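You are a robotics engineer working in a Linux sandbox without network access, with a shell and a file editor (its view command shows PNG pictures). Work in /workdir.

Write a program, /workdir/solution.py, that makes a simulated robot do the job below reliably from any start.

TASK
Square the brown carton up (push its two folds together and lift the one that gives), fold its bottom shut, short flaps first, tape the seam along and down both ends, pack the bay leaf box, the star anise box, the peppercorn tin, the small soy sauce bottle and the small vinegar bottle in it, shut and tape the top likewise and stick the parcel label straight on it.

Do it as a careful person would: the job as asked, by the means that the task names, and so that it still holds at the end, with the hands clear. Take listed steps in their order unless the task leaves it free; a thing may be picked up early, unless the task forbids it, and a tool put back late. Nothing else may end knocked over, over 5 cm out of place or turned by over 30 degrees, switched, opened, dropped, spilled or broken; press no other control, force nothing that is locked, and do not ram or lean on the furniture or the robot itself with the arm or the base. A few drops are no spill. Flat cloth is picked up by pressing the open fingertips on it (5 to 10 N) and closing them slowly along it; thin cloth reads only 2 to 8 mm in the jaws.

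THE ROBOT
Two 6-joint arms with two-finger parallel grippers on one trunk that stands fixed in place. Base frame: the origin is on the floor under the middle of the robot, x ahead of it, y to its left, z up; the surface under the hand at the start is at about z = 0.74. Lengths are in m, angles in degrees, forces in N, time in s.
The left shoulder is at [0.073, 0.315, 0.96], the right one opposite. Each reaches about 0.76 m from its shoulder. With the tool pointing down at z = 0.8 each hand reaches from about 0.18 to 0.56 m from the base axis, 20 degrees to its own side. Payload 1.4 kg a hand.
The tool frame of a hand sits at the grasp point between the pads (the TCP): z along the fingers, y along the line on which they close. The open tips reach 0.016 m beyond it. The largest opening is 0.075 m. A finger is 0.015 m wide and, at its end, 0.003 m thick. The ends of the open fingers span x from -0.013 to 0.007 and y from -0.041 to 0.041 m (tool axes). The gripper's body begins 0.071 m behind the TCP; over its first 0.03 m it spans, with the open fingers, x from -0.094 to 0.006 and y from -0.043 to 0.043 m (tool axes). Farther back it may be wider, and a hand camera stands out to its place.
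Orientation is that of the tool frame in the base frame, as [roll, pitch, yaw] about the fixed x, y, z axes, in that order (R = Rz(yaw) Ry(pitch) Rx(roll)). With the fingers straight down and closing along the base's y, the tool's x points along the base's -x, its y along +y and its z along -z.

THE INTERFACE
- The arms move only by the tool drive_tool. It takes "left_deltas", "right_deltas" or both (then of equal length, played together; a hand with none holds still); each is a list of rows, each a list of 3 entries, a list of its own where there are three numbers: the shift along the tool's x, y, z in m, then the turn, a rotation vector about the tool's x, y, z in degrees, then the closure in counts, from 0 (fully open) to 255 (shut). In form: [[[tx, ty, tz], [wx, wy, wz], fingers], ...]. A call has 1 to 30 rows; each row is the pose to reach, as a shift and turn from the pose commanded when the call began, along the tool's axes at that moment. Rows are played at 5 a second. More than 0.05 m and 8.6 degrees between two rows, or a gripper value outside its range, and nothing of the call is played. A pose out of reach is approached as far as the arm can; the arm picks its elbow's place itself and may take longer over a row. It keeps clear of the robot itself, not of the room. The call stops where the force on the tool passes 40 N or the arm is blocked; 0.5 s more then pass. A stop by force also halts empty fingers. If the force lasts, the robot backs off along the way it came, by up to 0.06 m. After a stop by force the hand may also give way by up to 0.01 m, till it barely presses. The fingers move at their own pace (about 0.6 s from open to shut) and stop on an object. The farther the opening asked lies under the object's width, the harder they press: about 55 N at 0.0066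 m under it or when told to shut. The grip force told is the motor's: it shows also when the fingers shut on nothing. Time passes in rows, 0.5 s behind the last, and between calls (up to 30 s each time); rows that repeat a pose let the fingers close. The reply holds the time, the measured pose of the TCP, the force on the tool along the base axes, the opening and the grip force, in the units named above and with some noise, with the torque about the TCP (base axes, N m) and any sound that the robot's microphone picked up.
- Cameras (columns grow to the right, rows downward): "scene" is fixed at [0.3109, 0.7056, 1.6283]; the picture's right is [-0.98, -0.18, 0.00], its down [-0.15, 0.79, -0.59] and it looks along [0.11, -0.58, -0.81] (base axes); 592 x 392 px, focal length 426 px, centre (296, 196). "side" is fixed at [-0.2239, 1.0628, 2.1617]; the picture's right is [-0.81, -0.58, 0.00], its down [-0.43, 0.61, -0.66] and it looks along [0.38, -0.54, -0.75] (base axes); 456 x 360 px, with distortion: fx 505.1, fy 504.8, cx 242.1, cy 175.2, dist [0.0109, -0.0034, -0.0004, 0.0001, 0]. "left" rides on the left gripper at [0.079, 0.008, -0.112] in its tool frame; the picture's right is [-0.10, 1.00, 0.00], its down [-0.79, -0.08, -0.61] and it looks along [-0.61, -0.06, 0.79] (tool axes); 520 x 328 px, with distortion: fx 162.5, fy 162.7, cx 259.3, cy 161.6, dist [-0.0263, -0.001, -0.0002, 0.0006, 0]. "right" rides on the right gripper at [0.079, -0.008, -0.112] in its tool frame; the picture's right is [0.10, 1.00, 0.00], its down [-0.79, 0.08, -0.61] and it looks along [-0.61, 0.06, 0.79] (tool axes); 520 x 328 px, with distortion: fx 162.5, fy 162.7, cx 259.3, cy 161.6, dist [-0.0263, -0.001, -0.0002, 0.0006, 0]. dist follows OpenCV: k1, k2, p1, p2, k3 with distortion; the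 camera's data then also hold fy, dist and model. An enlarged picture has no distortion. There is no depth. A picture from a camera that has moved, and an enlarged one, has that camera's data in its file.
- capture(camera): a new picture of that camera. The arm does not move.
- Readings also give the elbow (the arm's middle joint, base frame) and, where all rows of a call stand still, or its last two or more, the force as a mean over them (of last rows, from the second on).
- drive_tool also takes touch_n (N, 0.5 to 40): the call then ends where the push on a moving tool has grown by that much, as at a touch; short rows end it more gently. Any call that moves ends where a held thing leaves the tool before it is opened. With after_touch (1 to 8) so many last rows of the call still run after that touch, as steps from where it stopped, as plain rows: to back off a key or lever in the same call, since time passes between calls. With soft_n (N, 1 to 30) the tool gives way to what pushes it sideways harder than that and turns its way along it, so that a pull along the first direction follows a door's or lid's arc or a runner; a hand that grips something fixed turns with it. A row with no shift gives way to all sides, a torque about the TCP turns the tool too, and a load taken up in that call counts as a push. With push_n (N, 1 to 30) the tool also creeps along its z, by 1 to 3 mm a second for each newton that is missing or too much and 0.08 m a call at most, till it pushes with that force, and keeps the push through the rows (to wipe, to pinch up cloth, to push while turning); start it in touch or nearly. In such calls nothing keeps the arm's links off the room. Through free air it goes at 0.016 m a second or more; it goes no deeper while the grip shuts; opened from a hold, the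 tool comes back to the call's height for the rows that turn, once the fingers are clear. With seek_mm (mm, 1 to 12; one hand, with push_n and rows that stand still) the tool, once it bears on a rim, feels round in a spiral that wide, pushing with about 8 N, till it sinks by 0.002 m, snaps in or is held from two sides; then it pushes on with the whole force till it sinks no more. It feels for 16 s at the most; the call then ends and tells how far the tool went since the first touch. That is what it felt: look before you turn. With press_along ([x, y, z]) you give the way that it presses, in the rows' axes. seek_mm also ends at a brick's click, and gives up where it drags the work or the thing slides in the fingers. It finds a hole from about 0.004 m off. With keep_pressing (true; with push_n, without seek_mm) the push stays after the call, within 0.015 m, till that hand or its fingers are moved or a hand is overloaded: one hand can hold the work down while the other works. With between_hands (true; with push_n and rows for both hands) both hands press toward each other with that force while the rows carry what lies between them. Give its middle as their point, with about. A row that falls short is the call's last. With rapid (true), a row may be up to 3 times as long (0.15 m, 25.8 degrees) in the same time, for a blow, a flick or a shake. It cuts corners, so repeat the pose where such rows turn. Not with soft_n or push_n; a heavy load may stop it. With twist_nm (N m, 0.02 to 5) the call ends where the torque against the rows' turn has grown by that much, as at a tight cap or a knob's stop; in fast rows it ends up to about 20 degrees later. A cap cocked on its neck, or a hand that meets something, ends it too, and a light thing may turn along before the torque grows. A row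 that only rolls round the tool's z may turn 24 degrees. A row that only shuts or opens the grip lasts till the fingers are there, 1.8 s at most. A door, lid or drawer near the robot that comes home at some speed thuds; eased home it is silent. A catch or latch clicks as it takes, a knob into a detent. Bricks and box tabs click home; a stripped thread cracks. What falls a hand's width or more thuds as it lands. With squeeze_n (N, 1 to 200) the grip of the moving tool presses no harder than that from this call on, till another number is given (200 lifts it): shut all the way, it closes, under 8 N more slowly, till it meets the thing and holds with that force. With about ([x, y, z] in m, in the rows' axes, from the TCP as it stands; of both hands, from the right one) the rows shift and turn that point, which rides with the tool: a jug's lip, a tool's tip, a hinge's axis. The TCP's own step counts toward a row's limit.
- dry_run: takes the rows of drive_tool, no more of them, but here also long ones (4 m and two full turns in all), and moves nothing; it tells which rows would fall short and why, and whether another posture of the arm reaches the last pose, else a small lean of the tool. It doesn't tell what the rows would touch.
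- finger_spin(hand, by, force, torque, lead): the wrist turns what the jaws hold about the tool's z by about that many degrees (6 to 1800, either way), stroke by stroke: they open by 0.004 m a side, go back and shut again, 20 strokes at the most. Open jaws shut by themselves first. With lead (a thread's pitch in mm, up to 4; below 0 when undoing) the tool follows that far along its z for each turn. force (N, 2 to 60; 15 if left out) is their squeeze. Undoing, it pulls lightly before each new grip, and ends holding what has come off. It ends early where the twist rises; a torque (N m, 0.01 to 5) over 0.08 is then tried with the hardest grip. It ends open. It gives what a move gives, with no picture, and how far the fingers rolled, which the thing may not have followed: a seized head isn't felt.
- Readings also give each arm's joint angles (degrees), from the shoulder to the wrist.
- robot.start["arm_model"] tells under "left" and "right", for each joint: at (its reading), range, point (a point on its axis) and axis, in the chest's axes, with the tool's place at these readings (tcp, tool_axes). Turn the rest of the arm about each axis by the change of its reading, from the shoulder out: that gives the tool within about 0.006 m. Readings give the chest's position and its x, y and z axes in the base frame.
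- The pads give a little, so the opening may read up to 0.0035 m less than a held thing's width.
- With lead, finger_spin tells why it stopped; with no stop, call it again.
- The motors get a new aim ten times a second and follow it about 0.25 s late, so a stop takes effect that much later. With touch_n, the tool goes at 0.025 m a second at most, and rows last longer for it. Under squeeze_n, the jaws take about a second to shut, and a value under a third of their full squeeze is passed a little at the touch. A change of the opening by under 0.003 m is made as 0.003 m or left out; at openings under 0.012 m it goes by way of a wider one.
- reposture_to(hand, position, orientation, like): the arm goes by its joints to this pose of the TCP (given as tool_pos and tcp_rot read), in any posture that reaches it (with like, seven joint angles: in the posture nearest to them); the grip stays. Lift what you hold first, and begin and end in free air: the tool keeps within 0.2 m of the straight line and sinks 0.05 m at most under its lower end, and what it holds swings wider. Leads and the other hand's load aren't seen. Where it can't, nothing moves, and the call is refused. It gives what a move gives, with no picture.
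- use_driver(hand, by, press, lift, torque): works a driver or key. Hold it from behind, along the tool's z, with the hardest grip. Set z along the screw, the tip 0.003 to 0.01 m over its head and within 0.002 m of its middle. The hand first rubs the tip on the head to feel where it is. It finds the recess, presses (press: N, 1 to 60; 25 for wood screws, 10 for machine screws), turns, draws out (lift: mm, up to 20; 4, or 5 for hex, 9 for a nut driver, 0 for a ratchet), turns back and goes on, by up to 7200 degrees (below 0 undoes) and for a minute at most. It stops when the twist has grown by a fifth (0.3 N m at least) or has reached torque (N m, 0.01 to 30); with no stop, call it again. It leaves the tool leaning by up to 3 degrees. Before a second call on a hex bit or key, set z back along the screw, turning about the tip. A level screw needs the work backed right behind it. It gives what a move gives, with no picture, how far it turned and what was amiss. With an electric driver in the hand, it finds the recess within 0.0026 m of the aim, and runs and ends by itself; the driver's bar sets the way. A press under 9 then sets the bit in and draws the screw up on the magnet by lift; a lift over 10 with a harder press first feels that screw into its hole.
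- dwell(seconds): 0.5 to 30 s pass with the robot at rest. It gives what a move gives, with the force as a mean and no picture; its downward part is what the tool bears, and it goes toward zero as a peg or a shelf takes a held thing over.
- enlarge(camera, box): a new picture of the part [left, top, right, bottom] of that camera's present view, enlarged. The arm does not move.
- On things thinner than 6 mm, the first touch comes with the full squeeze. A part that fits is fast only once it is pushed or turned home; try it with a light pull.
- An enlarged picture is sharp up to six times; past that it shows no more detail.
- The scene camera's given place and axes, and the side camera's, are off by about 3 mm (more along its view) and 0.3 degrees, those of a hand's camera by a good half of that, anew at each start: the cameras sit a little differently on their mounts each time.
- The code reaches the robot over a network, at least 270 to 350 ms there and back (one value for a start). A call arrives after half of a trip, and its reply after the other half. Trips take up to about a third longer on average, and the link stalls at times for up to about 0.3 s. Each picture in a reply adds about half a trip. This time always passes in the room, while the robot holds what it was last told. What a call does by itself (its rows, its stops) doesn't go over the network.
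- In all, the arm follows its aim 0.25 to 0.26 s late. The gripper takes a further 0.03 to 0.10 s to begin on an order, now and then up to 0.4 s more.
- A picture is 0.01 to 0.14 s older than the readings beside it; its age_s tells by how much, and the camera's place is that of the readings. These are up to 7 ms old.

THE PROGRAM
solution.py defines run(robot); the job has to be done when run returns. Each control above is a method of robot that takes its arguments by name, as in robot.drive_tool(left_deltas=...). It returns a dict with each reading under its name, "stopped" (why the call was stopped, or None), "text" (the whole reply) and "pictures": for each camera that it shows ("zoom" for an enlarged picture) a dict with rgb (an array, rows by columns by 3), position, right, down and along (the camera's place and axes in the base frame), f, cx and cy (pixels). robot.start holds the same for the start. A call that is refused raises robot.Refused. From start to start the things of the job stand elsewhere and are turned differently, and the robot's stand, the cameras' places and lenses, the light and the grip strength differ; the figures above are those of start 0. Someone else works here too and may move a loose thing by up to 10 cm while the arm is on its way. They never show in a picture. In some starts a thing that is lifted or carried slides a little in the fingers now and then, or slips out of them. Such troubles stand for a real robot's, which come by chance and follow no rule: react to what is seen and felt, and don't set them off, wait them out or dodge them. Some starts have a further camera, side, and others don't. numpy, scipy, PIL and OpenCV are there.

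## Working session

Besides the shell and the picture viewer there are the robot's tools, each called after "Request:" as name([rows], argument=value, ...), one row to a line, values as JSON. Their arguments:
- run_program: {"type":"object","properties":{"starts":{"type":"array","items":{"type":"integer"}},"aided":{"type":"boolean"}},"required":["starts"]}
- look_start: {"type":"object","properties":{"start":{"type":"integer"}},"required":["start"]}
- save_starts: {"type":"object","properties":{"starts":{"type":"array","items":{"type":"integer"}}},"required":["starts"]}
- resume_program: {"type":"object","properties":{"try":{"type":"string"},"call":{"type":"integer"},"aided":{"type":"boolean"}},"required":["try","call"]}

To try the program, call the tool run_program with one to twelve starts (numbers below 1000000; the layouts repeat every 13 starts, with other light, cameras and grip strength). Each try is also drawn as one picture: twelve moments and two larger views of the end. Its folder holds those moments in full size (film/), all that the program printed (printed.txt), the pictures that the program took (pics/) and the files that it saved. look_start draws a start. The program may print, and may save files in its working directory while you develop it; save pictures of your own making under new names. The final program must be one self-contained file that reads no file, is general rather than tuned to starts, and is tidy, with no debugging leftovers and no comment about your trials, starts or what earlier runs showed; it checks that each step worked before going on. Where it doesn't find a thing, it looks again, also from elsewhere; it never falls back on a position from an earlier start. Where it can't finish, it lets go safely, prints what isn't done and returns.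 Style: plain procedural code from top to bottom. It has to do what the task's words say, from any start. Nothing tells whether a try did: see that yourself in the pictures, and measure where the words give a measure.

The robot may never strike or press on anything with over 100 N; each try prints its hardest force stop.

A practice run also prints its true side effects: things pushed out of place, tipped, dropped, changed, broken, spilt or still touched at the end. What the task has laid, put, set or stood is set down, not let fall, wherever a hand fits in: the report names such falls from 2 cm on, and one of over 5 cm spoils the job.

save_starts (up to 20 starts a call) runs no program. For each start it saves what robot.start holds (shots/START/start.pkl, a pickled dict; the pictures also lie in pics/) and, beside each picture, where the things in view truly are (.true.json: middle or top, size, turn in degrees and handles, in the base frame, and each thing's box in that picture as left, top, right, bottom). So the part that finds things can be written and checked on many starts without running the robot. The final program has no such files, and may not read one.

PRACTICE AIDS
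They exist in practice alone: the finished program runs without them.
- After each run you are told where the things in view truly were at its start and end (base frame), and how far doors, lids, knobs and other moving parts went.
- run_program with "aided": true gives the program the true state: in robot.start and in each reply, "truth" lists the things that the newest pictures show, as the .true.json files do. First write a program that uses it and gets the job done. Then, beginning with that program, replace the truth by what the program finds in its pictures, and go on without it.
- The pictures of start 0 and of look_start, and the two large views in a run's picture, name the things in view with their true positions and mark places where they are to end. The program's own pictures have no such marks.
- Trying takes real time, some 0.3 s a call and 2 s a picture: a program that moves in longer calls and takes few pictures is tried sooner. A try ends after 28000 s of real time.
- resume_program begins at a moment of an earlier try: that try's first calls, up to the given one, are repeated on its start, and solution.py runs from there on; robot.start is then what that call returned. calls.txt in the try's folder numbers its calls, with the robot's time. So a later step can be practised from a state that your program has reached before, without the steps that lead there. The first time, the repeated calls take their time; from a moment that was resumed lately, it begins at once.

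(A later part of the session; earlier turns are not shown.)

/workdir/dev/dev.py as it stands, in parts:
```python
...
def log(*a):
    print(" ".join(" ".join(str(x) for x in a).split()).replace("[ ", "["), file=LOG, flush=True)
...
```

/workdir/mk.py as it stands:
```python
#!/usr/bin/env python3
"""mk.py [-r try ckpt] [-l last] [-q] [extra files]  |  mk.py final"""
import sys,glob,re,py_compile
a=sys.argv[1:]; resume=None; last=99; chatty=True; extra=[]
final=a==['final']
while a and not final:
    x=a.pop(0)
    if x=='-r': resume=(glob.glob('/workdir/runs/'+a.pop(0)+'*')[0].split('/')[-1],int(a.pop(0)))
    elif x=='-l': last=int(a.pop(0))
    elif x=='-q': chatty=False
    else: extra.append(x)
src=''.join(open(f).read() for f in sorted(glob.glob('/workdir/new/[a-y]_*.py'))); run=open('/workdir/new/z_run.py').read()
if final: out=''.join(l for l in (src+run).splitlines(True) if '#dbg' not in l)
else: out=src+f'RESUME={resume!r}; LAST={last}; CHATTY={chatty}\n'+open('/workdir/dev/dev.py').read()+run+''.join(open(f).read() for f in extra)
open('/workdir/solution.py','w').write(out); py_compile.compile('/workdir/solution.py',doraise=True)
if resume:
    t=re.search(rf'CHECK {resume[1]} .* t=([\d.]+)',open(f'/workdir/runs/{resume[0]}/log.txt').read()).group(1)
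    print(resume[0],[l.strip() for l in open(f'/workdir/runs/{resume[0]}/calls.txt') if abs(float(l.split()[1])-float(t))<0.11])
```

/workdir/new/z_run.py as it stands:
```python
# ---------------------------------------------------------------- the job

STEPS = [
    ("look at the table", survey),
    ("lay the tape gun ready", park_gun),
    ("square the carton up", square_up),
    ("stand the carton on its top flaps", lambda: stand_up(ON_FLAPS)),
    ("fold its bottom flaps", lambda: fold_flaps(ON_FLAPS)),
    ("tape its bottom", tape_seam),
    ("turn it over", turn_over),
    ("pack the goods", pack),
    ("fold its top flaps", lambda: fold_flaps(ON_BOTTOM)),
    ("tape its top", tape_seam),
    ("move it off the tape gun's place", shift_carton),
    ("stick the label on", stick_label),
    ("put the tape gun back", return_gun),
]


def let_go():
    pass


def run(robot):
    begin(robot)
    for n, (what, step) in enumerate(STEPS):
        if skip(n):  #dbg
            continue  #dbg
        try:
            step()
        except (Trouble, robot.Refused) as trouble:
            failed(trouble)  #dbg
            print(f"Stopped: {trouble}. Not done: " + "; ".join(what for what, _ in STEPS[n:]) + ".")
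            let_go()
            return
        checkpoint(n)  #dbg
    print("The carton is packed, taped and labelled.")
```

```bash
cd /workdir; cat new/n_label.py dev/dev.py
```

```text
# ---------------------------------------------------------------- the label

LABEL_SPOT = pose([-0.038, 0, TOP], rot(UP, 180))
LABEL_BALLS = np.array([[x, y, -0.02 - y / 3, 0.02] for x in (-0.025, 0.025) for y in (-0.03, 0, 0.03)])
DABS = np.array([tip_at(NONE, leaning(way, tilt, roll)) for way in (90, -90) for tilt in (10, 20, 30) for roll in (90, -90)])


def label_grip(skew, flip, tilt):
    """The tool's pose, in the label's frame, for pinching its free end."""
    return tip_at([0.025 * sin(skew), -0.045 - 0.004 * sin(skew) ** 2, 0], leaning(90 + skew, 90 - tilt, 90 * flip))


def label_options():
    """Ways to pinch the label on its feeder, as (skew, flip, tilt), with the room for each."""
    options = np.array([(skew, flip, tilt) for skew in range(-90, 91, 15) for flip in (1, -1) for tilt in (8, 16, 24, 32, 40)])
    T = S["things"]["label"] @ np.array([label_grip(*option) for option in options])
    return options, np.min([ease("right", one, room("label"), (), 0.03) for one in (T, backed(T, 0.05), moved(T, 0.06 * UP))], 0)


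def laying(option, height=0.0):
    return moved(LABEL_SPOT @ label_grip(*option[:2], 26), (height + 0.004) * UP)


def label_flaws(options):
    return np.abs(options[:, 0]) / 500 + np.maximum(options[:, 2] - 20, 0) / 100


def sliding(B, then):
    return [B @ pose(PIVOT)] + line(B @ pose(PIVOT), then @ pose(PIVOT), 0.02, 5.0)


def labelling_place(B, nip_choice):
    """A place off the gun's home where the right hand can lay the label on the carton."""
    options, score = label_options()
    score = np.minimum(score, 0.7) - label_flaws(options)
    options = options[score > score.max() - 0.08]
    needs = [("right", np.array([laying(option, height) for option in options]), 0.012, None) for height in (0, 0.07)]
    needs += [(hand, pose(PIVOT) @ nip_choice[hand][0], WIDE, None) for hand in HANDS]

    def further(then):
        return min(*[score.max() for score in nip_scores(nip_choice, sliding(B, then)).values()], 0.75) - np.dot(apart(B, then), [0.25, 0.0008])

    return best_place(needs, ON_BOTTOM, np.arange(40, 141, 10), further, 0.025, [block(S["gun's home"], [-0.19, -0.08, -0.03], [0.16, 0.07, 0.1])])[0]


def shift_carton():
    find_carton()
    S["things"]["carton"] = carry(labelling_place, sliding)
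    log("  shifted", truth_line("shifted"))  #dbg
    for hand in HANDS:
        travel(hand, rest_pose(hand), room())


def label_on(T, least=0.25):
    """The label's pose if the half away from its free end lies flat near the pose T, else None."""
    found, score = find(glance(T[:3, 3], 0.12), HALF_LABEL_PROBES, T[2, 3], T[:2, 3] - 0.04, T[:2, 3] + 0.04, yaw_of(T) + np.arange(-24, 25, 6), 0.008)
    log("  label on", mm((inv(T) @ found)[:2, 3]), round(yaw_of(inv(T) @ found), 1), round(score, 2), true_miss("label", found))  #dbg
    return found if score > least else None


def take_label():
    """Pinches the label's free end and peels it off the feeder; returns how it is pinched."""
    for _ in range(5):
        options, score = label_options()
        for height in (0, 0.07):
            score = np.minimum(score, ease("right", S["things"]["carton"] @ np.array([laying(option, height) for option in options]), room("carton"), (), 0.012))
        k = (np.minimum(score, 0.7) - label_flaws(options)).argmax()
        grip = label_grip(*options[k])
        log("  label grip", options[k], score[k].round(2))  #dbg
        travel("right", backed(S["things"]["label"] @ grip, 0.055), room(), 0.03)
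        stayed = look_again("label", ["right"])
        L = S["things"]["feeder"] = S["things"]["label"]
        if not stayed:
            continue
        go("right", backed(L @ grip, 0.035), step=0.012)
        settle("right", backed(L @ grip, 0.035), 3)
        go("right", told("right") @ pose([0, 0, 0.035]), step=0.01)
        settle("right", L @ grip, 3)
        jaws("right", 0.0, squeeze_n=40)
        go("right", *[moved(told("right"), up * UP - back * L[:3, 1]) for up, back in ((0.02, 0.008), (0.09, 0.02))], step=0.008)
        S["load"]["right"] = carried(inv(grip), LABEL_BALLS)
        travel("right", S["things"]["carton"] @ laying(options[k], 0.085), room("label"))
        if label_on(L, 0.45) is None:
            S["things"].pop("label")
            return options[k]
        S["load"]["right"] = None
    raise Trouble("the label could not be taken")


def lay_label(option):
    """Lowers the label on its spot, shifts it there until it lies straight, and draws the fingers from under it."""
    if not find_carton():
        travel("right", S["things"]["carton"] @ laying(option, 0.085), room())
    B = held = S["things"]["carton"]
    for height in (0.085, 0.06, 0.04, 0.025, 0.012, 0.004, 0.0):
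        servo({"right": effort(B @ laying(option, height))})
    for _ in range(4):
        lies = label_on(B @ LABEL_SPOT)
        if lies is None:
            raise Trouble("the label is not on the carton")
        distance, angle = apart(lies, B @ LABEL_SPOT)
        if distance < 0.006 and angle < 3.5:
            break
        held = B @ LABEL_SPOT @ inv(lies) @ held
        for height in (0.015, 0.015, 0.004, 0.0):
            servo({"right": effort(held @ laying(option, height))})
    jaws("right", 0.012)
    S["load"]["right"], T = None, told("right")
    out = -unit(T[:3, 2] * (X + Y))
    go("right", moved(T, 0.028 * out), moved(T, 0.045 * out + 0.045 * UP), step=0.006)


def press_label():
    """Presses the label on with the fingertips, from its middle outward; rubbing would drag the carton."""
    L = S["things"]["carton"] @ LABEL_SPOT
    corners = [L @ pose([x, y, z]) @ DABS for x in (-0.026, 0.026) for y in (-0.05, 0.05) for z in (0, 0.05)]
    score = np.array([np.min([ease(hand, T, room("carton")) for T in corners], 0) for hand in HANDS])
    h, k = np.unravel_index(score.argmax(), score.shape)
    hand, dab = HANDS[h], DABS[k]
    log("  dab", hand, k, score[h, k].round(2))  #dbg
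    travel(OTHER[hand], rest_pose(OTHER[hand]), room())
    travel(hand, L @ pose(0.045 * UP) @ dab, room(), 0.0)
    for x in (0, 0.026, -0.026):
        for y in (0, 0.016, 0.033, 0.049, -0.016, -0.033, -0.049):
            over, down = L @ pose([x, y, 0.01]) @ dab, L @ pose([x, y, 0]) @ dab
            servo({hand: effort(over)}, 0.02)
            play({hand: [moved(T, S["trim"][hand]) for T in [down] + [pushing(hand, down, -7 * UP)] * 3 + [over]]})
    go(hand, moved(told(hand), 0.04 * UP))
    travel(hand, rest_pose(hand), room())


def stick_label():
    lay_label(take_label())
    press_label()
    lies = label_on(S["things"]["carton"] @ LABEL_SPOT)
    shot("labelled", "scene", radius=0.14)  #dbg
    if lies is None or apart(lies, S["things"]["carton"] @ LABEL_SPOT)[1] > 8:
        raise Trouble("the label does not lie straight on the carton")
# ---------------------------------------------------------------- development only
import pickle, copy, os, time, traceback
np.set_printoptions(precision=3, suppress=True, linewidth=220)
LOG = open("log.txt", "w"); SHOTS = []; D = dict(truth={}, fresh={}, shift=np.zeros(3), n=0, kept=[])
def mm(v): return np.round(np.asarray(v) * 1000).astype(int) if np.ndim(v) else round(v * 1000)
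def log(*a):
    print(" ".join(" ".join(str(x) for x in a).split()).replace("[ ", "["), file=LOG, flush=True)
def said(): return " ".join(l for l in S["reply"]["text"].split("\n") if not l.startswith(("left", "right", "chest", "time")))
def after_call(paths):
    s = said()
    if s and s not in ("heard: rip",) and "roll_to" not in [f.name for f in traceback.extract_stack()]: log("   said", S["reply"]["time_s"], s[:200])
    D["rips"] = D.get("rips", 0) + s.count("rip")
def note(reply):
    D["fresh"] = {t["name"]: t for t in reply.get("truth") or []}; D["truth"].update(D["fresh"]); D["recent"] = {**D.get("recent", {}), **D["fresh"]}
def after_look(reply, picture): note(reply)
def aided(): return bool(D["truth"])
TRUE_NAMES = {"gun": "red tape gun", "label": "parcel label", "carton": "brown carton"}
def true_miss(name, T):
    t = D["truth"].get(TRUE_NAMES.get(name, name))
    if not t: return ""
    e = T[:2, 3] - t["centre"][:2]
    if name == "carton" and not S["upper"]: D["shift"] = np.r_[e, 0]
    return f"miss {mm(e)} {wrap(yaw_of(T) - t['yaw'] - 90 * (name == 'carton')):.0f}"
def keep(tag, im):
    im = cv2.resize(np.ascontiguousarray(im[..., ::-1]), (520, 344), interpolation=cv2.INTER_AREA)
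    cv2.putText(im, tag, (4, 16), cv2.FONT_HERSHEY_SIMPLEX, 0.55, (0, 255, 255), 2); SHOTS.append(im)
    k = (len(SHOTS) - 1) // 9 * 9; ims = SHOTS[k:k + 9]; n = 3 if len(ims) > 4 else 2
    ims = ims + [np.zeros_like(im)] * (-len(ims) % n)
    cv2.imwrite(f"m{k//9}.jpg", np.vstack([np.hstack(ims[i:i + n]) for i in range(0, len(ims), n)]), [1, 88])
def shot(tag, camera=None, place=None, radius=0.2):
    camera = camera or list(S["whole"])[-1]
    camera = camera if camera in HANDS or camera in S["whole"] else "scene"
    place = S["things"]["carton"][:3, 3] + 0.03 * UP if place is None else place
    picture = look(camera, place, radius); keep(tag, picture["rgb"]); return picture
def peek(camera="scene"): note(S["robot"].capture(camera=camera))
def true_carton():
    """The carton's pose from the truth, shifted into the program's own frame; its way up is what the program believes."""
    B, f = S["things"]["carton"], D["recent"]
    t = f.get("brown carton inside")
    if abs(B[2, 2]) > 0.9 and not t and "brown carton" in f:
        t = f["brown carton"]; yaw, mine = t["yaw"] + 90, yaw_of(B)
        xy = min((np.array(t["centre"][:2]) + s * 0.0768 * rot(UP, yaw)[:2, 0] for s in (1, -1)), key=lambda p: np.linalg.norm(p - B[:2, 3]))
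    elif abs(B[2, 2]) > 0.9 and t:
        xy, yaw = np.array(t["top"][:2]), t["yaw"] + 90; mine = yaw_of(B)
    elif abs(B[2, 1]) > 0.9 and "brown carton" in f:
        t = f["brown carton"]; yaw, mine = t["yaw"], yaw_of(B)
        xy = min((np.array(t["centre"][:2]) + s * 0.0768 * rot(UP, yaw)[:2, 0] for s in (1, -1)), key=lambda p: np.linalg.norm(p - B[:2, 3]))
    elif abs(B[2, 0]) > 0.9 and "brown carton" in f:
        t = f["brown carton"]; xy, yaw = np.array(t["centre"][:2]), t["yaw"] + 90; mine = math.degrees(math.atan2(-B[1, 2], -B[0, 2]))
    else: return None
    return pose([*(xy + D["shift"][:2]), B[2, 3]], rot(UP, wrap(yaw - mine, 180)) @ B[:3, :3])
def truth_line(tag=None, camera=None):
    if not (aided() and (CHATTY or tag)): return ""
    D["recent"] = {}
    shot(tag, camera) if tag else peek()
    f = D["recent"]; t = f.get("brown carton inside") or f.get("brown carton"); s = ""
    if t: s = f"c={mm(np.array((t.get('top') or t['centre'])) + D['shift'])} y={t['yaw'] + 90:.0f} t={f.get('brown carton', {}).get('tilt', '')} "
    for n in ("left", "right", "back"):
        if f"brown carton {n} wall" in f: s += f"{n[0]}w={f[f'brown carton {n} wall']['now']:.0f} "; break
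    for end in ("bottom", "top"):
        s += end[0].upper() + ":" + ",".join(f"{n[0]}{f[k]['now']:.0f}" for n in ("left", "right", "front", "back") for k in [f"brown carton {n} {end} flap"] if k in f) + " "
    return s
def record(tag, pictures):
    D["n"] += 1
    pickle.dump(dict(tag=tag, pictures=[{k: v for k, v in p.items() if k != "colours"} for p in pictures], truth=D["recent"], shift=D["shift"], true=true_carton() if aided() and S["upper"] else None, all=D["truth"],
                     S={k: S.get(k) for k in ("things", "upper", "lower", "edges", "wood")}), open(f"rec{D['n']:02d}.pkl", "wb"))
def skip(n):
    if n == 0 and RESUME:
        robot = S["robot"]; state, arm, read, d = pickle.load(open(f"/workdir/runs/{RESUME[0]}/ck{RESUME[1]}.pkl", "rb"))
        S.update(state, robot=robot); ARM.update(arm); READ.update(read); D.update(d, n=0)
    if n == 0 and not RESUME: note(S["robot"].start)
    return bool(RESUME) and n <= RESUME[1] or n > LAST
def checkpoint(n):
    wait(0.5); log(f"CHECK {n} {STEPS[n][0]} t={S['reply']['time_s']} cpu={time.process_time():.0f}")
    pickle.dump(({k: v for k, v in S.items() if k not in ("robot", "last seen in")}, ARM, READ, D), open(f"ck{n}.pkl", "wb"))
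def failed(trouble):
    log("FAILED", trouble, traceback.format_exc().split("\n")[-12:-2:2])
    log("  last:", [l[:260] for l in S["reply"]["text"].split("\n") if "reach" in l or "stop" in l or "joint" in l])
    if "carton" in S["things"]:
        for camera in S["whole"]: shot("failed", camera, radius=0.3)
_load_arms = load_arms
def load_arms(start):
    if RESUME:
        state, arm, read, d = pickle.load(open(f"/workdir/runs/{RESUME[0]}/ck{RESUME[1]}.pkl", "rb")); ARM.update(arm); READ.update(read)
    else: _load_arms(start)
def true_roller():
    if not (aided() and CHATTY): return ""
    D["recent"] = {}; peek(list(S["whole"])[-1]); t = D["recent"].get("red tape gun"); B = true_carton()
    if not t or B is None: return ""
    G = here("right") @ inv(WORKING); c = np.array(t["centre"]); d = np.array(t["handles"][0]) - c
    R = Rot.align_vectors([unit(d), G[:3, 2]], [unit([-0.094, -0.017, 0]), [0, 0, 1]], [100, 1])[0].as_matrix()
    return f"true {mm(apply(inv(B), c + D['shift'] + R @ ROLLER))} box {mm(apply(inv(S['things']['carton']), B[:3, 3])[:2])}"

def carton_seen(pictures, B, clear):
    before = S["things"]["carton"]; T = true_carton() if aided() else None
    miss = "" if T is None else f"miss {mm(B[:2, 3] - T[:2, 3])} {rotvec(B[:3, :3] @ T[:3, :3].T)[2]:.0f}"
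    log("  carton", mm(B[:2, 3]), "moved", mm(B[:2, 3] - before[:2, 3]), round(apart(before, B)[1]), f"sh={S['shear']:.0f}" * (abs(S["shear"]) > 2), "fit %.2f %.2f %d" % S["fit"], miss, "" if clear else "UNCLEAR")
    if not clear or S["fit"][0] < 0.17 or S["fit"][1] < 0.22 or T is not None and apart(B, T)[0] > 0.008: record(traceback.extract_stack()[-3].name, pictures)
_glance = glance
def glance(*a, **k):
    D["recent"] = {}
    return _glance(*a, **k)
```

```bash
cd /workdir; cat > last.sh <<'E'
#!/bin/bash
# last.sh [run number] : the short log of a run
if [ -n "$1" ]; then d=$(ls -d /workdir/runs/$1*); else d=$(ls -d /workdir/runs/* | sort -V | tail -1); fi
echo $d; grep -v '^roll \[\|^squeeze\|^push \|^down ' $d/log.txt | cut -c1-170; rm -f /workdir/tmp/m?.jpg; cp $d/m*.jpg /workdir/tmp/ 2>/dev/null; tail -n 3 $d/printed.txt | cut -c1-300; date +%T
E
./mk.py -q && echo ok
```

```text
ok
```

Request:
run_program(starts=[1], aided=true)

```text
start 1: the program crashed; ended at 322 s after 93 calls; force stops 0; side effects: none; picture: runs/090_start1/film.png
truly, at the start (base frame, m): brown carton middle [0.515, 0.101, 0.742], turned -90.0 degrees; bay leaf box middle [0.564, 0.352, 0.76], turned 41.0 degrees; brown carton inside top [0.47, 0.102, 0.818], turned -90.0 degrees; star anise box middle [0.479, 0.451, 0.764], turned 41.0 degrees; peppercorn tin middle [0.515, 0.535, 0.772], turned 41.0 degrees; small soy sauce bottle middle [0.653, 0.377, 0.784], turned 41.0 degrees; small vinegar bottle middle [0.585, 0.456, 0.784], turned 41.0 degrees; parcel label middle [0.494, -0.41, 0.815], turned -90.0 degrees; brown carton back bottom flap middle [0.425, -0.048, 0.751], turned to 0.0 degrees (shut 90.0, open 0.0); brown carton front bottom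 flap middle [0.426, 0.102, 0.742], turned to 0.0 degrees (shut 90.0, open 0.0); brown carton left bottom flap middle [0.43, 0.137, 0.748], turned to 0.0 degrees (shut 90.0, open 0.0); brown carton back wall middle [0.514, -0.048, 0.751], turned to 178.0 degrees (shut 90.0, open 0.0); brown carton left wall middle [0.515, 0.137, 0.748], turned to 2.0 degrees (shut 90.0, open 0.0); red tape gun middle [0.462, -0.25, 0.769], turned 9.0 degrees; brown carton back top flap middle [0.603, -0.049, 0.751], turned to 0.0 degrees (shut 90.0, open 0.0); brown carton front top flap middle [0.604, 0.101, 0.742], turned to 0.0 degrees (shut 90.0, open 0.0)
truly, at the end (base frame, m): brown carton middle [0.52, 0.094, 0.742], turned -94.0 degrees; bay leaf box middle [0.57, 0.349, 0.76], turned 41.0 degrees; brown carton inside top [0.475, 0.097, 0.818], turned -94.0 degrees; star anise box middle [0.479, 0.451, 0.764], turned 41.0 degrees; peppercorn tin middle [0.515, 0.534, 0.772], turned 41.0 degrees; small soy sauce bottle middle [0.654, 0.377, 0.784], turned 41.0 degrees; small vinegar bottle middle [0.585, 0.456, 0.784], turned 41.0 degrees; parcel label middle [0.494, -0.41, 0.815], turned -90.0 degrees; brown carton left wall middle [0.527, 0.203, 0.819], turned to 87.7 degrees (shut 90.0, open 0.0); brown carton left bottom flap middle [0.442, 0.208, 0.819], turned to 0.1 degrees (shut 90.0, open 0.0); brown carton right wall middle [0.513, -0.021, 0.819], turned to 87.7 degrees (shut 90.0, open 0.0); brown carton right bottom flap middle [0.428, -0.015, 0.818], turned to 0.0 degrees (shut 90.0, open 0.0); brown carton left top flap middle [0.611, 0.197, 0.819], turned to 0.0 degrees (shut 90.0, open 0.0); brown carton right top flap middle [0.597, -0.026, 0.818], turned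 to 0.0 degrees (shut 90.0, open 0.0); brown carton front bottom flap middle [0.431, 0.099, 0.742], turned to 0.1 degrees (shut 90.0, open 0.0); brown carton back wall middle [0.519, 0.088, 0.895], turned to 92.3 degrees (shut 90.0, open 0.0)
truly, parts that move: brown carton back bottom flap turns from 90 (shut) to 0 (open) degrees: 0 at the start, 0 to 0 on the way, 0 at the end; brown carton front bottom flap turns from 90 (shut) to 0 (open) degrees: 0 at the start, 0 to 0.1 on the way, 0.1 at the end; brown carton left bottom flap turns from 90 (shut) to 0 (open) degrees: 0 at the start, 0 to 0.1 on the way, 0.1 at the end; brown carton back wall turns from 90 (shut) to 0 (open) degrees: 178 at the start, 48 to 178 on the way, 92.3 at the end; brown carton left wall turns from 90 (shut) to 0 (open) degrees: 2 at the start, 2 to 132 on the way, 87.7 at the end; brown carton back top flap turns from 90 (shut) to 0 (open) degrees: 0 at the start, 0 to 0 on the way, 0 at the end; brown carton front top flap turns from 90 (shut) to 0 (open) degrees: 0 at the start, 0 to 0 on the way, 0 at the end; brown carton left top flap turns from 90 (shut) to 0 (open) degrees: 0 at the start, 0 to 0 on the way, 0 at the end
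Traceback (most recent call last):
  File "solution.py", line 2263, in run
    step()
    ~~~~^^
  File "solution.py", line 2240, in <lambda>
    ("stand the carton on its top flaps", lambda: stand_up(ON_FLAPS)),
                                                  ~~~~~~~~^^^^^^^^^^
  File "solution.py", line 1337, in stand_up
    find_carton()
    ~~~~~~~~~~~^^
  File "solution.py", line 1144, in find_carton
    carton_seen(pictures, B, clear)  #dbg
    ~~~~~~~~~~~^^^^^^^^^^^^^^^^^^^^
  File "solution.py", line 2228, in carton_seen
    log("  carton", mm(B[:2, 3]), "moved", mm(B[:2, 3] - before[:2, 3]), round(apart(before, B)[1]), f"sh={S['shear']:.0f}" * (abs(S["shear"]) > 2), "fit %.2f %.2f %d" % S["fit"], miss, "" if clear else "UNCLEAR")
                                                                                                     ~~~~~~~~~~~~~~~~~~~~~~~^~~~~~~~~~~~~~~~~~~~~~~
TypeError: can't multiply sequence by non-int of type 'numpy.bool'
```

```bash
cd /workdir; ./last.sh
```

```text
/workdir/runs/090_start1
flaws 3898 2945 [-0. -0.3 0.2 1.8 -1.2 -0.2] [0.1 0.1 -0.3 3.7 2.4 3.3] []
seen carton [0.509 0.102 0.74 ] -1 0.52 miss [-6 1] -1
seen board [0.658 0.009 0.745] -90 0.59
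seen gun [0.455 -0.258 0.769] 9 0.83 miss [-7 -8] -0
seen label [0.491 -0.423 0.815] -89 0.88 miss [-3 -13] 1
seen tray [0.546 0.425 0.752] 41 0.78
seen bay leaf box [0.561 0.348 0.76 ] 41 0.79 miss [-3 -4] 0
seen star anise box [0.475 0.446 0.764] 41 0.67 miss [-4 -5] -0
seen peppercorn tin [0.511 0.53 0.772] 0 0.81 miss [-4 -5] -41
seen small soy sauce bottle [0.657 0.377 0.784] 0 0.65 miss [4 0] -41
seen small vinegar bottle [0.583 0.451 0.784] 0 0.76 miss [-2 -5] -41
CHECK 0 look at the table t=110.4 cpu=43
seen gun [0.455 -0.256 0.769] 8 0.76 miss [-7 -6] -1
gun grip [1 0 2] [-0.1 0.2 -0.5] 0.0217
parking [0.322 -0.538] 20 score 1.0 aside 0.52
CHECK 1 lay the tape gun ready t=141.0 cpu=44
seen carton [0.506 0.103 0.74 ] 0 1.07 miss [-9 2] -0
touched -0.012 6 5
flaws 3898 2947 [-0. -0.2 0.2 1.8 -1.2 -0.3] [0.1 0.1 -0.3 3.6 2.4 3.3] [0.3 0.1]
seen carton [0.508 0.1 0.74 ] 0 2.23 miss [-7 -1] -0
at folds [-15 116 2] [-19 -255 11] want 12 span 371
over [-1 -2 5] c=[468 95 824] y=-3 t=3 lw=129 B:l0,r-0,b0 T:l0,r-0
square c=[468 96 818] y=-4 t=0 lw=88 B:l0,r0,f0 T:l0,r0
CHECK 2 square the carton up t=319.6 cpu=48
    log("  carton", mm(B[:2, 3]), "moved", mm(B[:2, 3] - before[:2, 3]), round(apart(before, B)[1]), f"sh={S['shear']:.0f}" * (abs(S["shear"]) > 2), "fit %.2f %.2f %d" % S["fit"], miss, "" if clear else "UNCLEAR")
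                                                                                                     ~~~~~~~~~~~~~~~~~~~~~~~^~~~~~~~~~~~~~~~~~~~~~~
TypeError: can't multiply sequence by non-int of type 'numpy.bool'
23:33:48
```

```bash
cd /workdir; sed -i 's/f"sh={S\[.shear.\]:.0f}" \* (abs(S\["shear"\]) > 2)/f"sh={S[\x27shear\x27]:.0f}" * bool(abs(S["shear"]) > 2)/' dev/dev.py; grep -n 'sh=' dev/dev.py | cut -c1-200; ./mk.py -q -r 090 2
```

```text
4:LOG = open("log.txt", "w"); SHOTS = []; D = dict(truth={}, fresh={}, shift=np.zeros(3), n=0, kept=[])
7:    print(" ".join(" ".join(str(x) for x in a).split()).replace("[ ", "["), file=LOG, flush=True)
97:    log("  carton", mm(B[:2, 3]), "moved", mm(B[:2, 3] - before[:2, 3]), round(apart(before, B)[1]), f"sh={S['shear']:.0f}" * bool(abs(S["shear"]) > 2), "fit %.2f %.2f %d" % S["fit"], miss, "" if c
090_start1 ['89 319.6 s dwell']
```

Request:
resume_program(try="090_start1", call=89, aided=true)

```text
start 1: the program ran to its end; ended at 588 s after 121 calls; force stops 0; side effects: padala carton back bottom is still touched; padala carton front bottom is still touched; padala gun is still touched; picture: runs/091_start1/film.png
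truly, at the start (base frame, m): brown carton middle [0.515, 0.101, 0.742], turned -90.0 degrees; bay leaf box middle [0.564, 0.352, 0.76], turned 41.0 degrees; brown carton inside top [0.47, 0.102, 0.818], turned -90.0 degrees; star anise box middle [0.479, 0.451, 0.764], turned 41.0 degrees; peppercorn tin middle [0.515, 0.535, 0.772], turned 41.0 degrees; small soy sauce bottle middle [0.653, 0.377, 0.784], turned 41.0 degrees; small vinegar bottle middle [0.585, 0.456, 0.784], turned 41.0 degrees; parcel label middle [0.494, -0.41, 0.815], turned -90.0 degrees; brown carton back bottom flap middle [0.425, -0.048, 0.751], turned to 0.0 degrees (shut 90.0, open 0.0); brown carton front bottom flap middle [0.426, 0.102, 0.742], turned to 0.0 degrees (shut 90.0, open 0.0); brown carton left bottom flap middle [0.43, 0.137, 0.748], turned to 0.0 degrees (shut 90.0, open 0.0); brown carton back wall middle [0.514, -0.048, 0.751], turned to 178.0 degrees (shut 90.0, open 0.0); brown carton left wall middle [0.515, 0.137, 0.748], turned to 2.0 degrees (shut 90.0, open 0.0); red tape gun middle [0.462, -0.25, 0.769], turned 9.0 degrees; brown carton back top flap middle [0.603, -0.049, 0.751], turned to 0.0 degrees (shut 90.0, open 0.0); brown carton front top flap middle [0.604, 0.101, 0.742], turned to 0.0 degrees (shut 90.0, open 0.0)
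truly, at the end (base frame, m): brown carton middle [0.434, -0.195, 0.866], turned -45.0 degrees; bay leaf box middle [0.57, 0.349, 0.76], turned 41.0 degrees; brown carton inside top [0.488, -0.14, 0.911], turned -45.0 degrees; star anise box middle [0.479, 0.451, 0.764], turned 41.0 degrees; peppercorn tin middle [0.515, 0.534, 0.772], turned 41.0 degrees; small soy sauce bottle middle [0.654, 0.377, 0.784], turned 41.0 degrees; small vinegar bottle middle [0.585, 0.456, 0.784], turned 41.0 degrees; parcel label middle [0.494, -0.41, 0.815], turned -90.0 degrees; brown carton left bottom flap middle [0.436, -0.089, 0.911], turned to 93.6 degrees (shut 90.0, open 0.0); brown carton front bottom flap middle [0.46, -0.169, 0.929], turned to 72.2 degrees (shut 90.0, open 0.0); red tape gun middle [0.324, -0.535, 0.803], turned 21.0 degrees; brown carton back bottom flap middle [0.518, -0.113, 0.928], turned to 73.6 degrees (shut 90.0, open 0.0); brown carton left wall middle [0.41, -0.062, 0.866], turned to 89.3 degrees (shut 90.0, open 0.0); brown carton back wall middle [0.544, -0.087, 0.866], turned to 90.7 degrees (shut 90.0, open 0.0); brown carton right bottom flap middle [0.541, -0.192, 0.914], turned to 88.8 degrees (shut 90.0, open 0.0); brown carton left top flap middle [0.41, -0.062, 0.782], turned to 0.0 degrees (shut 90.0, open 0.0)
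truly, parts that move: brown carton back bottom flap turns from 90 (shut) to 0 (open) degrees: 0 at the start, -5.2 to 89.8 on the way, 73.6 at the end; brown carton front bottom flap turns from 90 (shut) to 0 (open) degrees: 0 at the start, -0.2 to 90.3 on the way, 72.2 at the end; brown carton left bottom flap turns from 90 (shut) to 0 (open) degrees: 0 at the start, 0 to 154.4 on the way, 93.6 at the end; brown carton back wall turns from 90 (shut) to 0 (open) degrees: 178 at the start, 48 to 178 on the way, 90.7 at the end; brown carton left wall turns from 90 (shut) to 0 (open) degrees: 2 at the start, 2 to 132 on the way, 89.3 at the end; brown carton back top flap turns from 90 (shut) to 0 (open) degrees: 0 at the start, 0 to 1.9 on the way, 0.3 at the end; brown carton front top flap turns from 90 (shut) to 0 (open) degrees: 0 at the start, -1.2 to 1.1 on the way, 0.5 at the end; brown carton left top flap turns from 90 (shut) to 0 (open) degrees: 0 at the start, 0 to 0 on the way, 0 at the end
Stopped: the arm stopped (stopped in row 4 (left hand): the arm was blocked (hand on something outside); the commanded pose is now the measured one). Not done: tape its bottom; turn it over; pack the goods; fold its top flaps; tape its top; move it off the tape gun's place; stick the label on; put the tape gun back.
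```

```bash
cd /workdir; ./last.sh
```

```text
/workdir/runs/091_start1
carton [514 88] moved [6 -15] 4 sh=-2 fit 0.32 0.65 510 miss [1 -5] 0
place [0.428 -0.135] 0 score 0.7
place [0.415 -0.135] 5 score 0.67
stand-up right 0 45 -1 20 0.69
at flap [-3 -1 1] c=[468 96 818] y=-4 t=0 lw=88 B:l0,r0,f0,b0 T:b0
hooked c=[500 97 859] y=-5 t=15 lw=87 B:l0,r0,f0,b-1 T:b0
stood c=[429 -117 911] y=1 t=90 lw=82 B:l0,r-0,f0,b-0 T:b-0
CHECK 3 stand the carton on its top flaps t=359.3 cpu=5
carton [430 -131] moved [2 4] 0 sh=-7 fit 0.25 1.00 505 miss [1 -14] -1
place [0.428 -0.135] 0 score 0.7
place [0.415 -0.135] 5 score 0.67
place [0.478 -0.147] 45 score 0.83
carton [428 -129] moved [-2 3] 0 sh=-8 fit 0.22 1.00 573 miss [-1 -12] -1
pinch ('left', 0.0028, array([-1, 0, -4])) ('right', 0.0028, array([1, -1, -1]))
placed [428 -135 866] 0 c=[430 -131 913] y=0 t=90 lw=90 B:l0,r-0,f0,b-0 T:l0
carton [424 -134] moved [-4 1] 1 fit 0.22 0.57 404 miss [-1 -5] -1
pinch ('left', 0.0025, array([2, -1, 2]))
roll far 45.0 [7 4 0] [-1. 1. -3.]
roll far 80.0 [4 4 -1] [0. 1. -1.]
roll far 46 [3 2 0] [-1. 1. 1.]
carton [429 -138] moved [4 -3] 1 fit 0.26 0.45 458 miss [1 -3] -1
pinch ('left', 0.0025, array([1, -1, 2]))
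roll near 80.0 [-2 1 -1] [-0. -0. 1.]
roll near 46 [1 1 -1] [0. 0. -0.]
folded c=[480 -142 911] y=45 t=90 lw=89 B:l94,r87,f46,b44 T:l0,f0
CHECK 4 fold its bottom flaps t=544.1 cpu=20
seen gun [0.325 -0.539 0.769] 20 0.76 miss [-7 -6] 0
gun grip [0 -1 0] [-0.7 0.4 -0.1] 0.0217
carton [480 -144] moved [2 4] 0 fit 0.21 0.61 458 miss [0 -2] 0
said 586.2 stops so far: 1 stopped in row 4 (left hand): the arm was blocked (hand on something outside); the commanded pose is now the measured one
FAILED the arm stopped (stopped in row 4 (left hand): the arm was blocked (hand on something outside); the commanded pose is now the measured one) [' miss = servo({"left"
last: ['left_joint angles: [47.7, 24.9, 0.0, 93.4, 8.2, 92.9, 2.2]', 'right_joint angles: [-65.9, 25.8, 0.0, 116.2, 35.0, 80.9, 90.7]', "left joints allow a turn about th
Stopped: the arm stopped (stopped in row 4 (left hand): the arm was blocked (hand on something outside); the commanded pose is now the measured one). Not done: tape its bottom; turn it over; pack the goods; fold its top flaps; tape its top; move it off the tape gun's place; stick the label on; put t
23:50:29
```

```bash
cd /workdir; tail -n 14 runs/091_start1/calls.txt; tail -n 2 runs/091_start1/log.txt | cut -c1-700; ls -la --time-style=full-iso runs/091_start1 runs/090_start1 | awk '{print $7,$9}' | cut -c1-8,19-; grep -h CHECK runs/08[3459]*/log.txt runs/077*/log.txt
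```

```text
197 562.5 s drive_tool
198 569.3 s drive_tool
199 569.7 s enlarge
200 570.3 s enlarge
201 570.8 s capture
202 574.6 s drive_tool
203 575.9 s drive_tool
204 577.9 s drive_tool
205 580.3 s drive_tool
206 582.2 s drive_tool
207 583.9 s drive_tool
208 586.2 s drive_tool
209 586.6 s enlarge
210 587.2 s enlarge
FAILED the arm stopped (stopped in row 4 (left hand): the arm was blocked (hand on something outside); the commanded pose is now the measured one) [' miss = servo({"left": effort(B @ on_roof(above), -force * UP, free=UP * (above == 0))})["left"]', ' File "solution.py", line 437, in servo', ' ~~~~~~~~^^^^^^^^^^^^^^^^^^^^^^^^^^^^^^^^^^^^^^^^^^^^^^^^^^^^^^^^^^^^^^^^^^^^^^^^^^^^^^^^^^^^^^^^^^^^^^^^^^^^^^^^^^^^^^^^^^^^^^^^^^^^^^^^^^^^', ' play({hand: route(hand, way, step, turn) for hand, way in goals.items()})', ' File "solution.py", line 365, in play']
last: ['left_joint angles: [47.7, 24.9, 0.0, 93.4, 8.2, 92.9, 2.2]', 'right_joint angles: [-65.9, 25.8, 0.0, 116.2, 35.0, 80.9, 90.7]', "left joints allow a turn about the tool's z of: [120.0, -110.0]", 'stops so far: 1', 'stopped in row 4 (left hand): the arm was blocked (hand on something outside); the commanded pose is now the measured one']
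 
 
23:33:47 .
23:34:37 ..
00:00:00 calls.txt
23:26:57 ck0.pkl
23:27:42 ck1.pkl
23:33:16 ck2.pkl
23:33:47 film
00:00:00 film.png
23:33:16 log.txt
23:33:15 m0.jpg
23:33:21 pics
23:33:23 printed.txt
23:24:25 solution.py
 
 
 
23:50:27 .
23:34:37 ..
00:00:00 calls.txt
23:43:25 ck3.pkl
23:48:56 ck4.pkl
23:50:27 film
00:00:00 film.png
23:49:51 log.txt
23:49:53 m0.jpg
23:49:53 pics
23:49:53 printed.txt
23:43:31 rec01.pkl
23:43:55 rec02.pkl
23:34:37 solution.py
CHECK 6 turn it over t=942.9 cpu=8
CHECK 7 pack the goods t=1288.7 cpu=14
CHECK 8 fold its top flaps t=1487.8 cpu=8
CHECK 9 tape its top t=1668.0 cpu=12
CHECK 10 move it off the tape gun's place t=1714.5 cpu=2
CHECK 11 stick the label on t=1823.9 cpu=8
CHECK 12 put the tape gun back t=1858.1 cpu=9
CHECK 5 tape its bottom t=797.4 cpu=5
```

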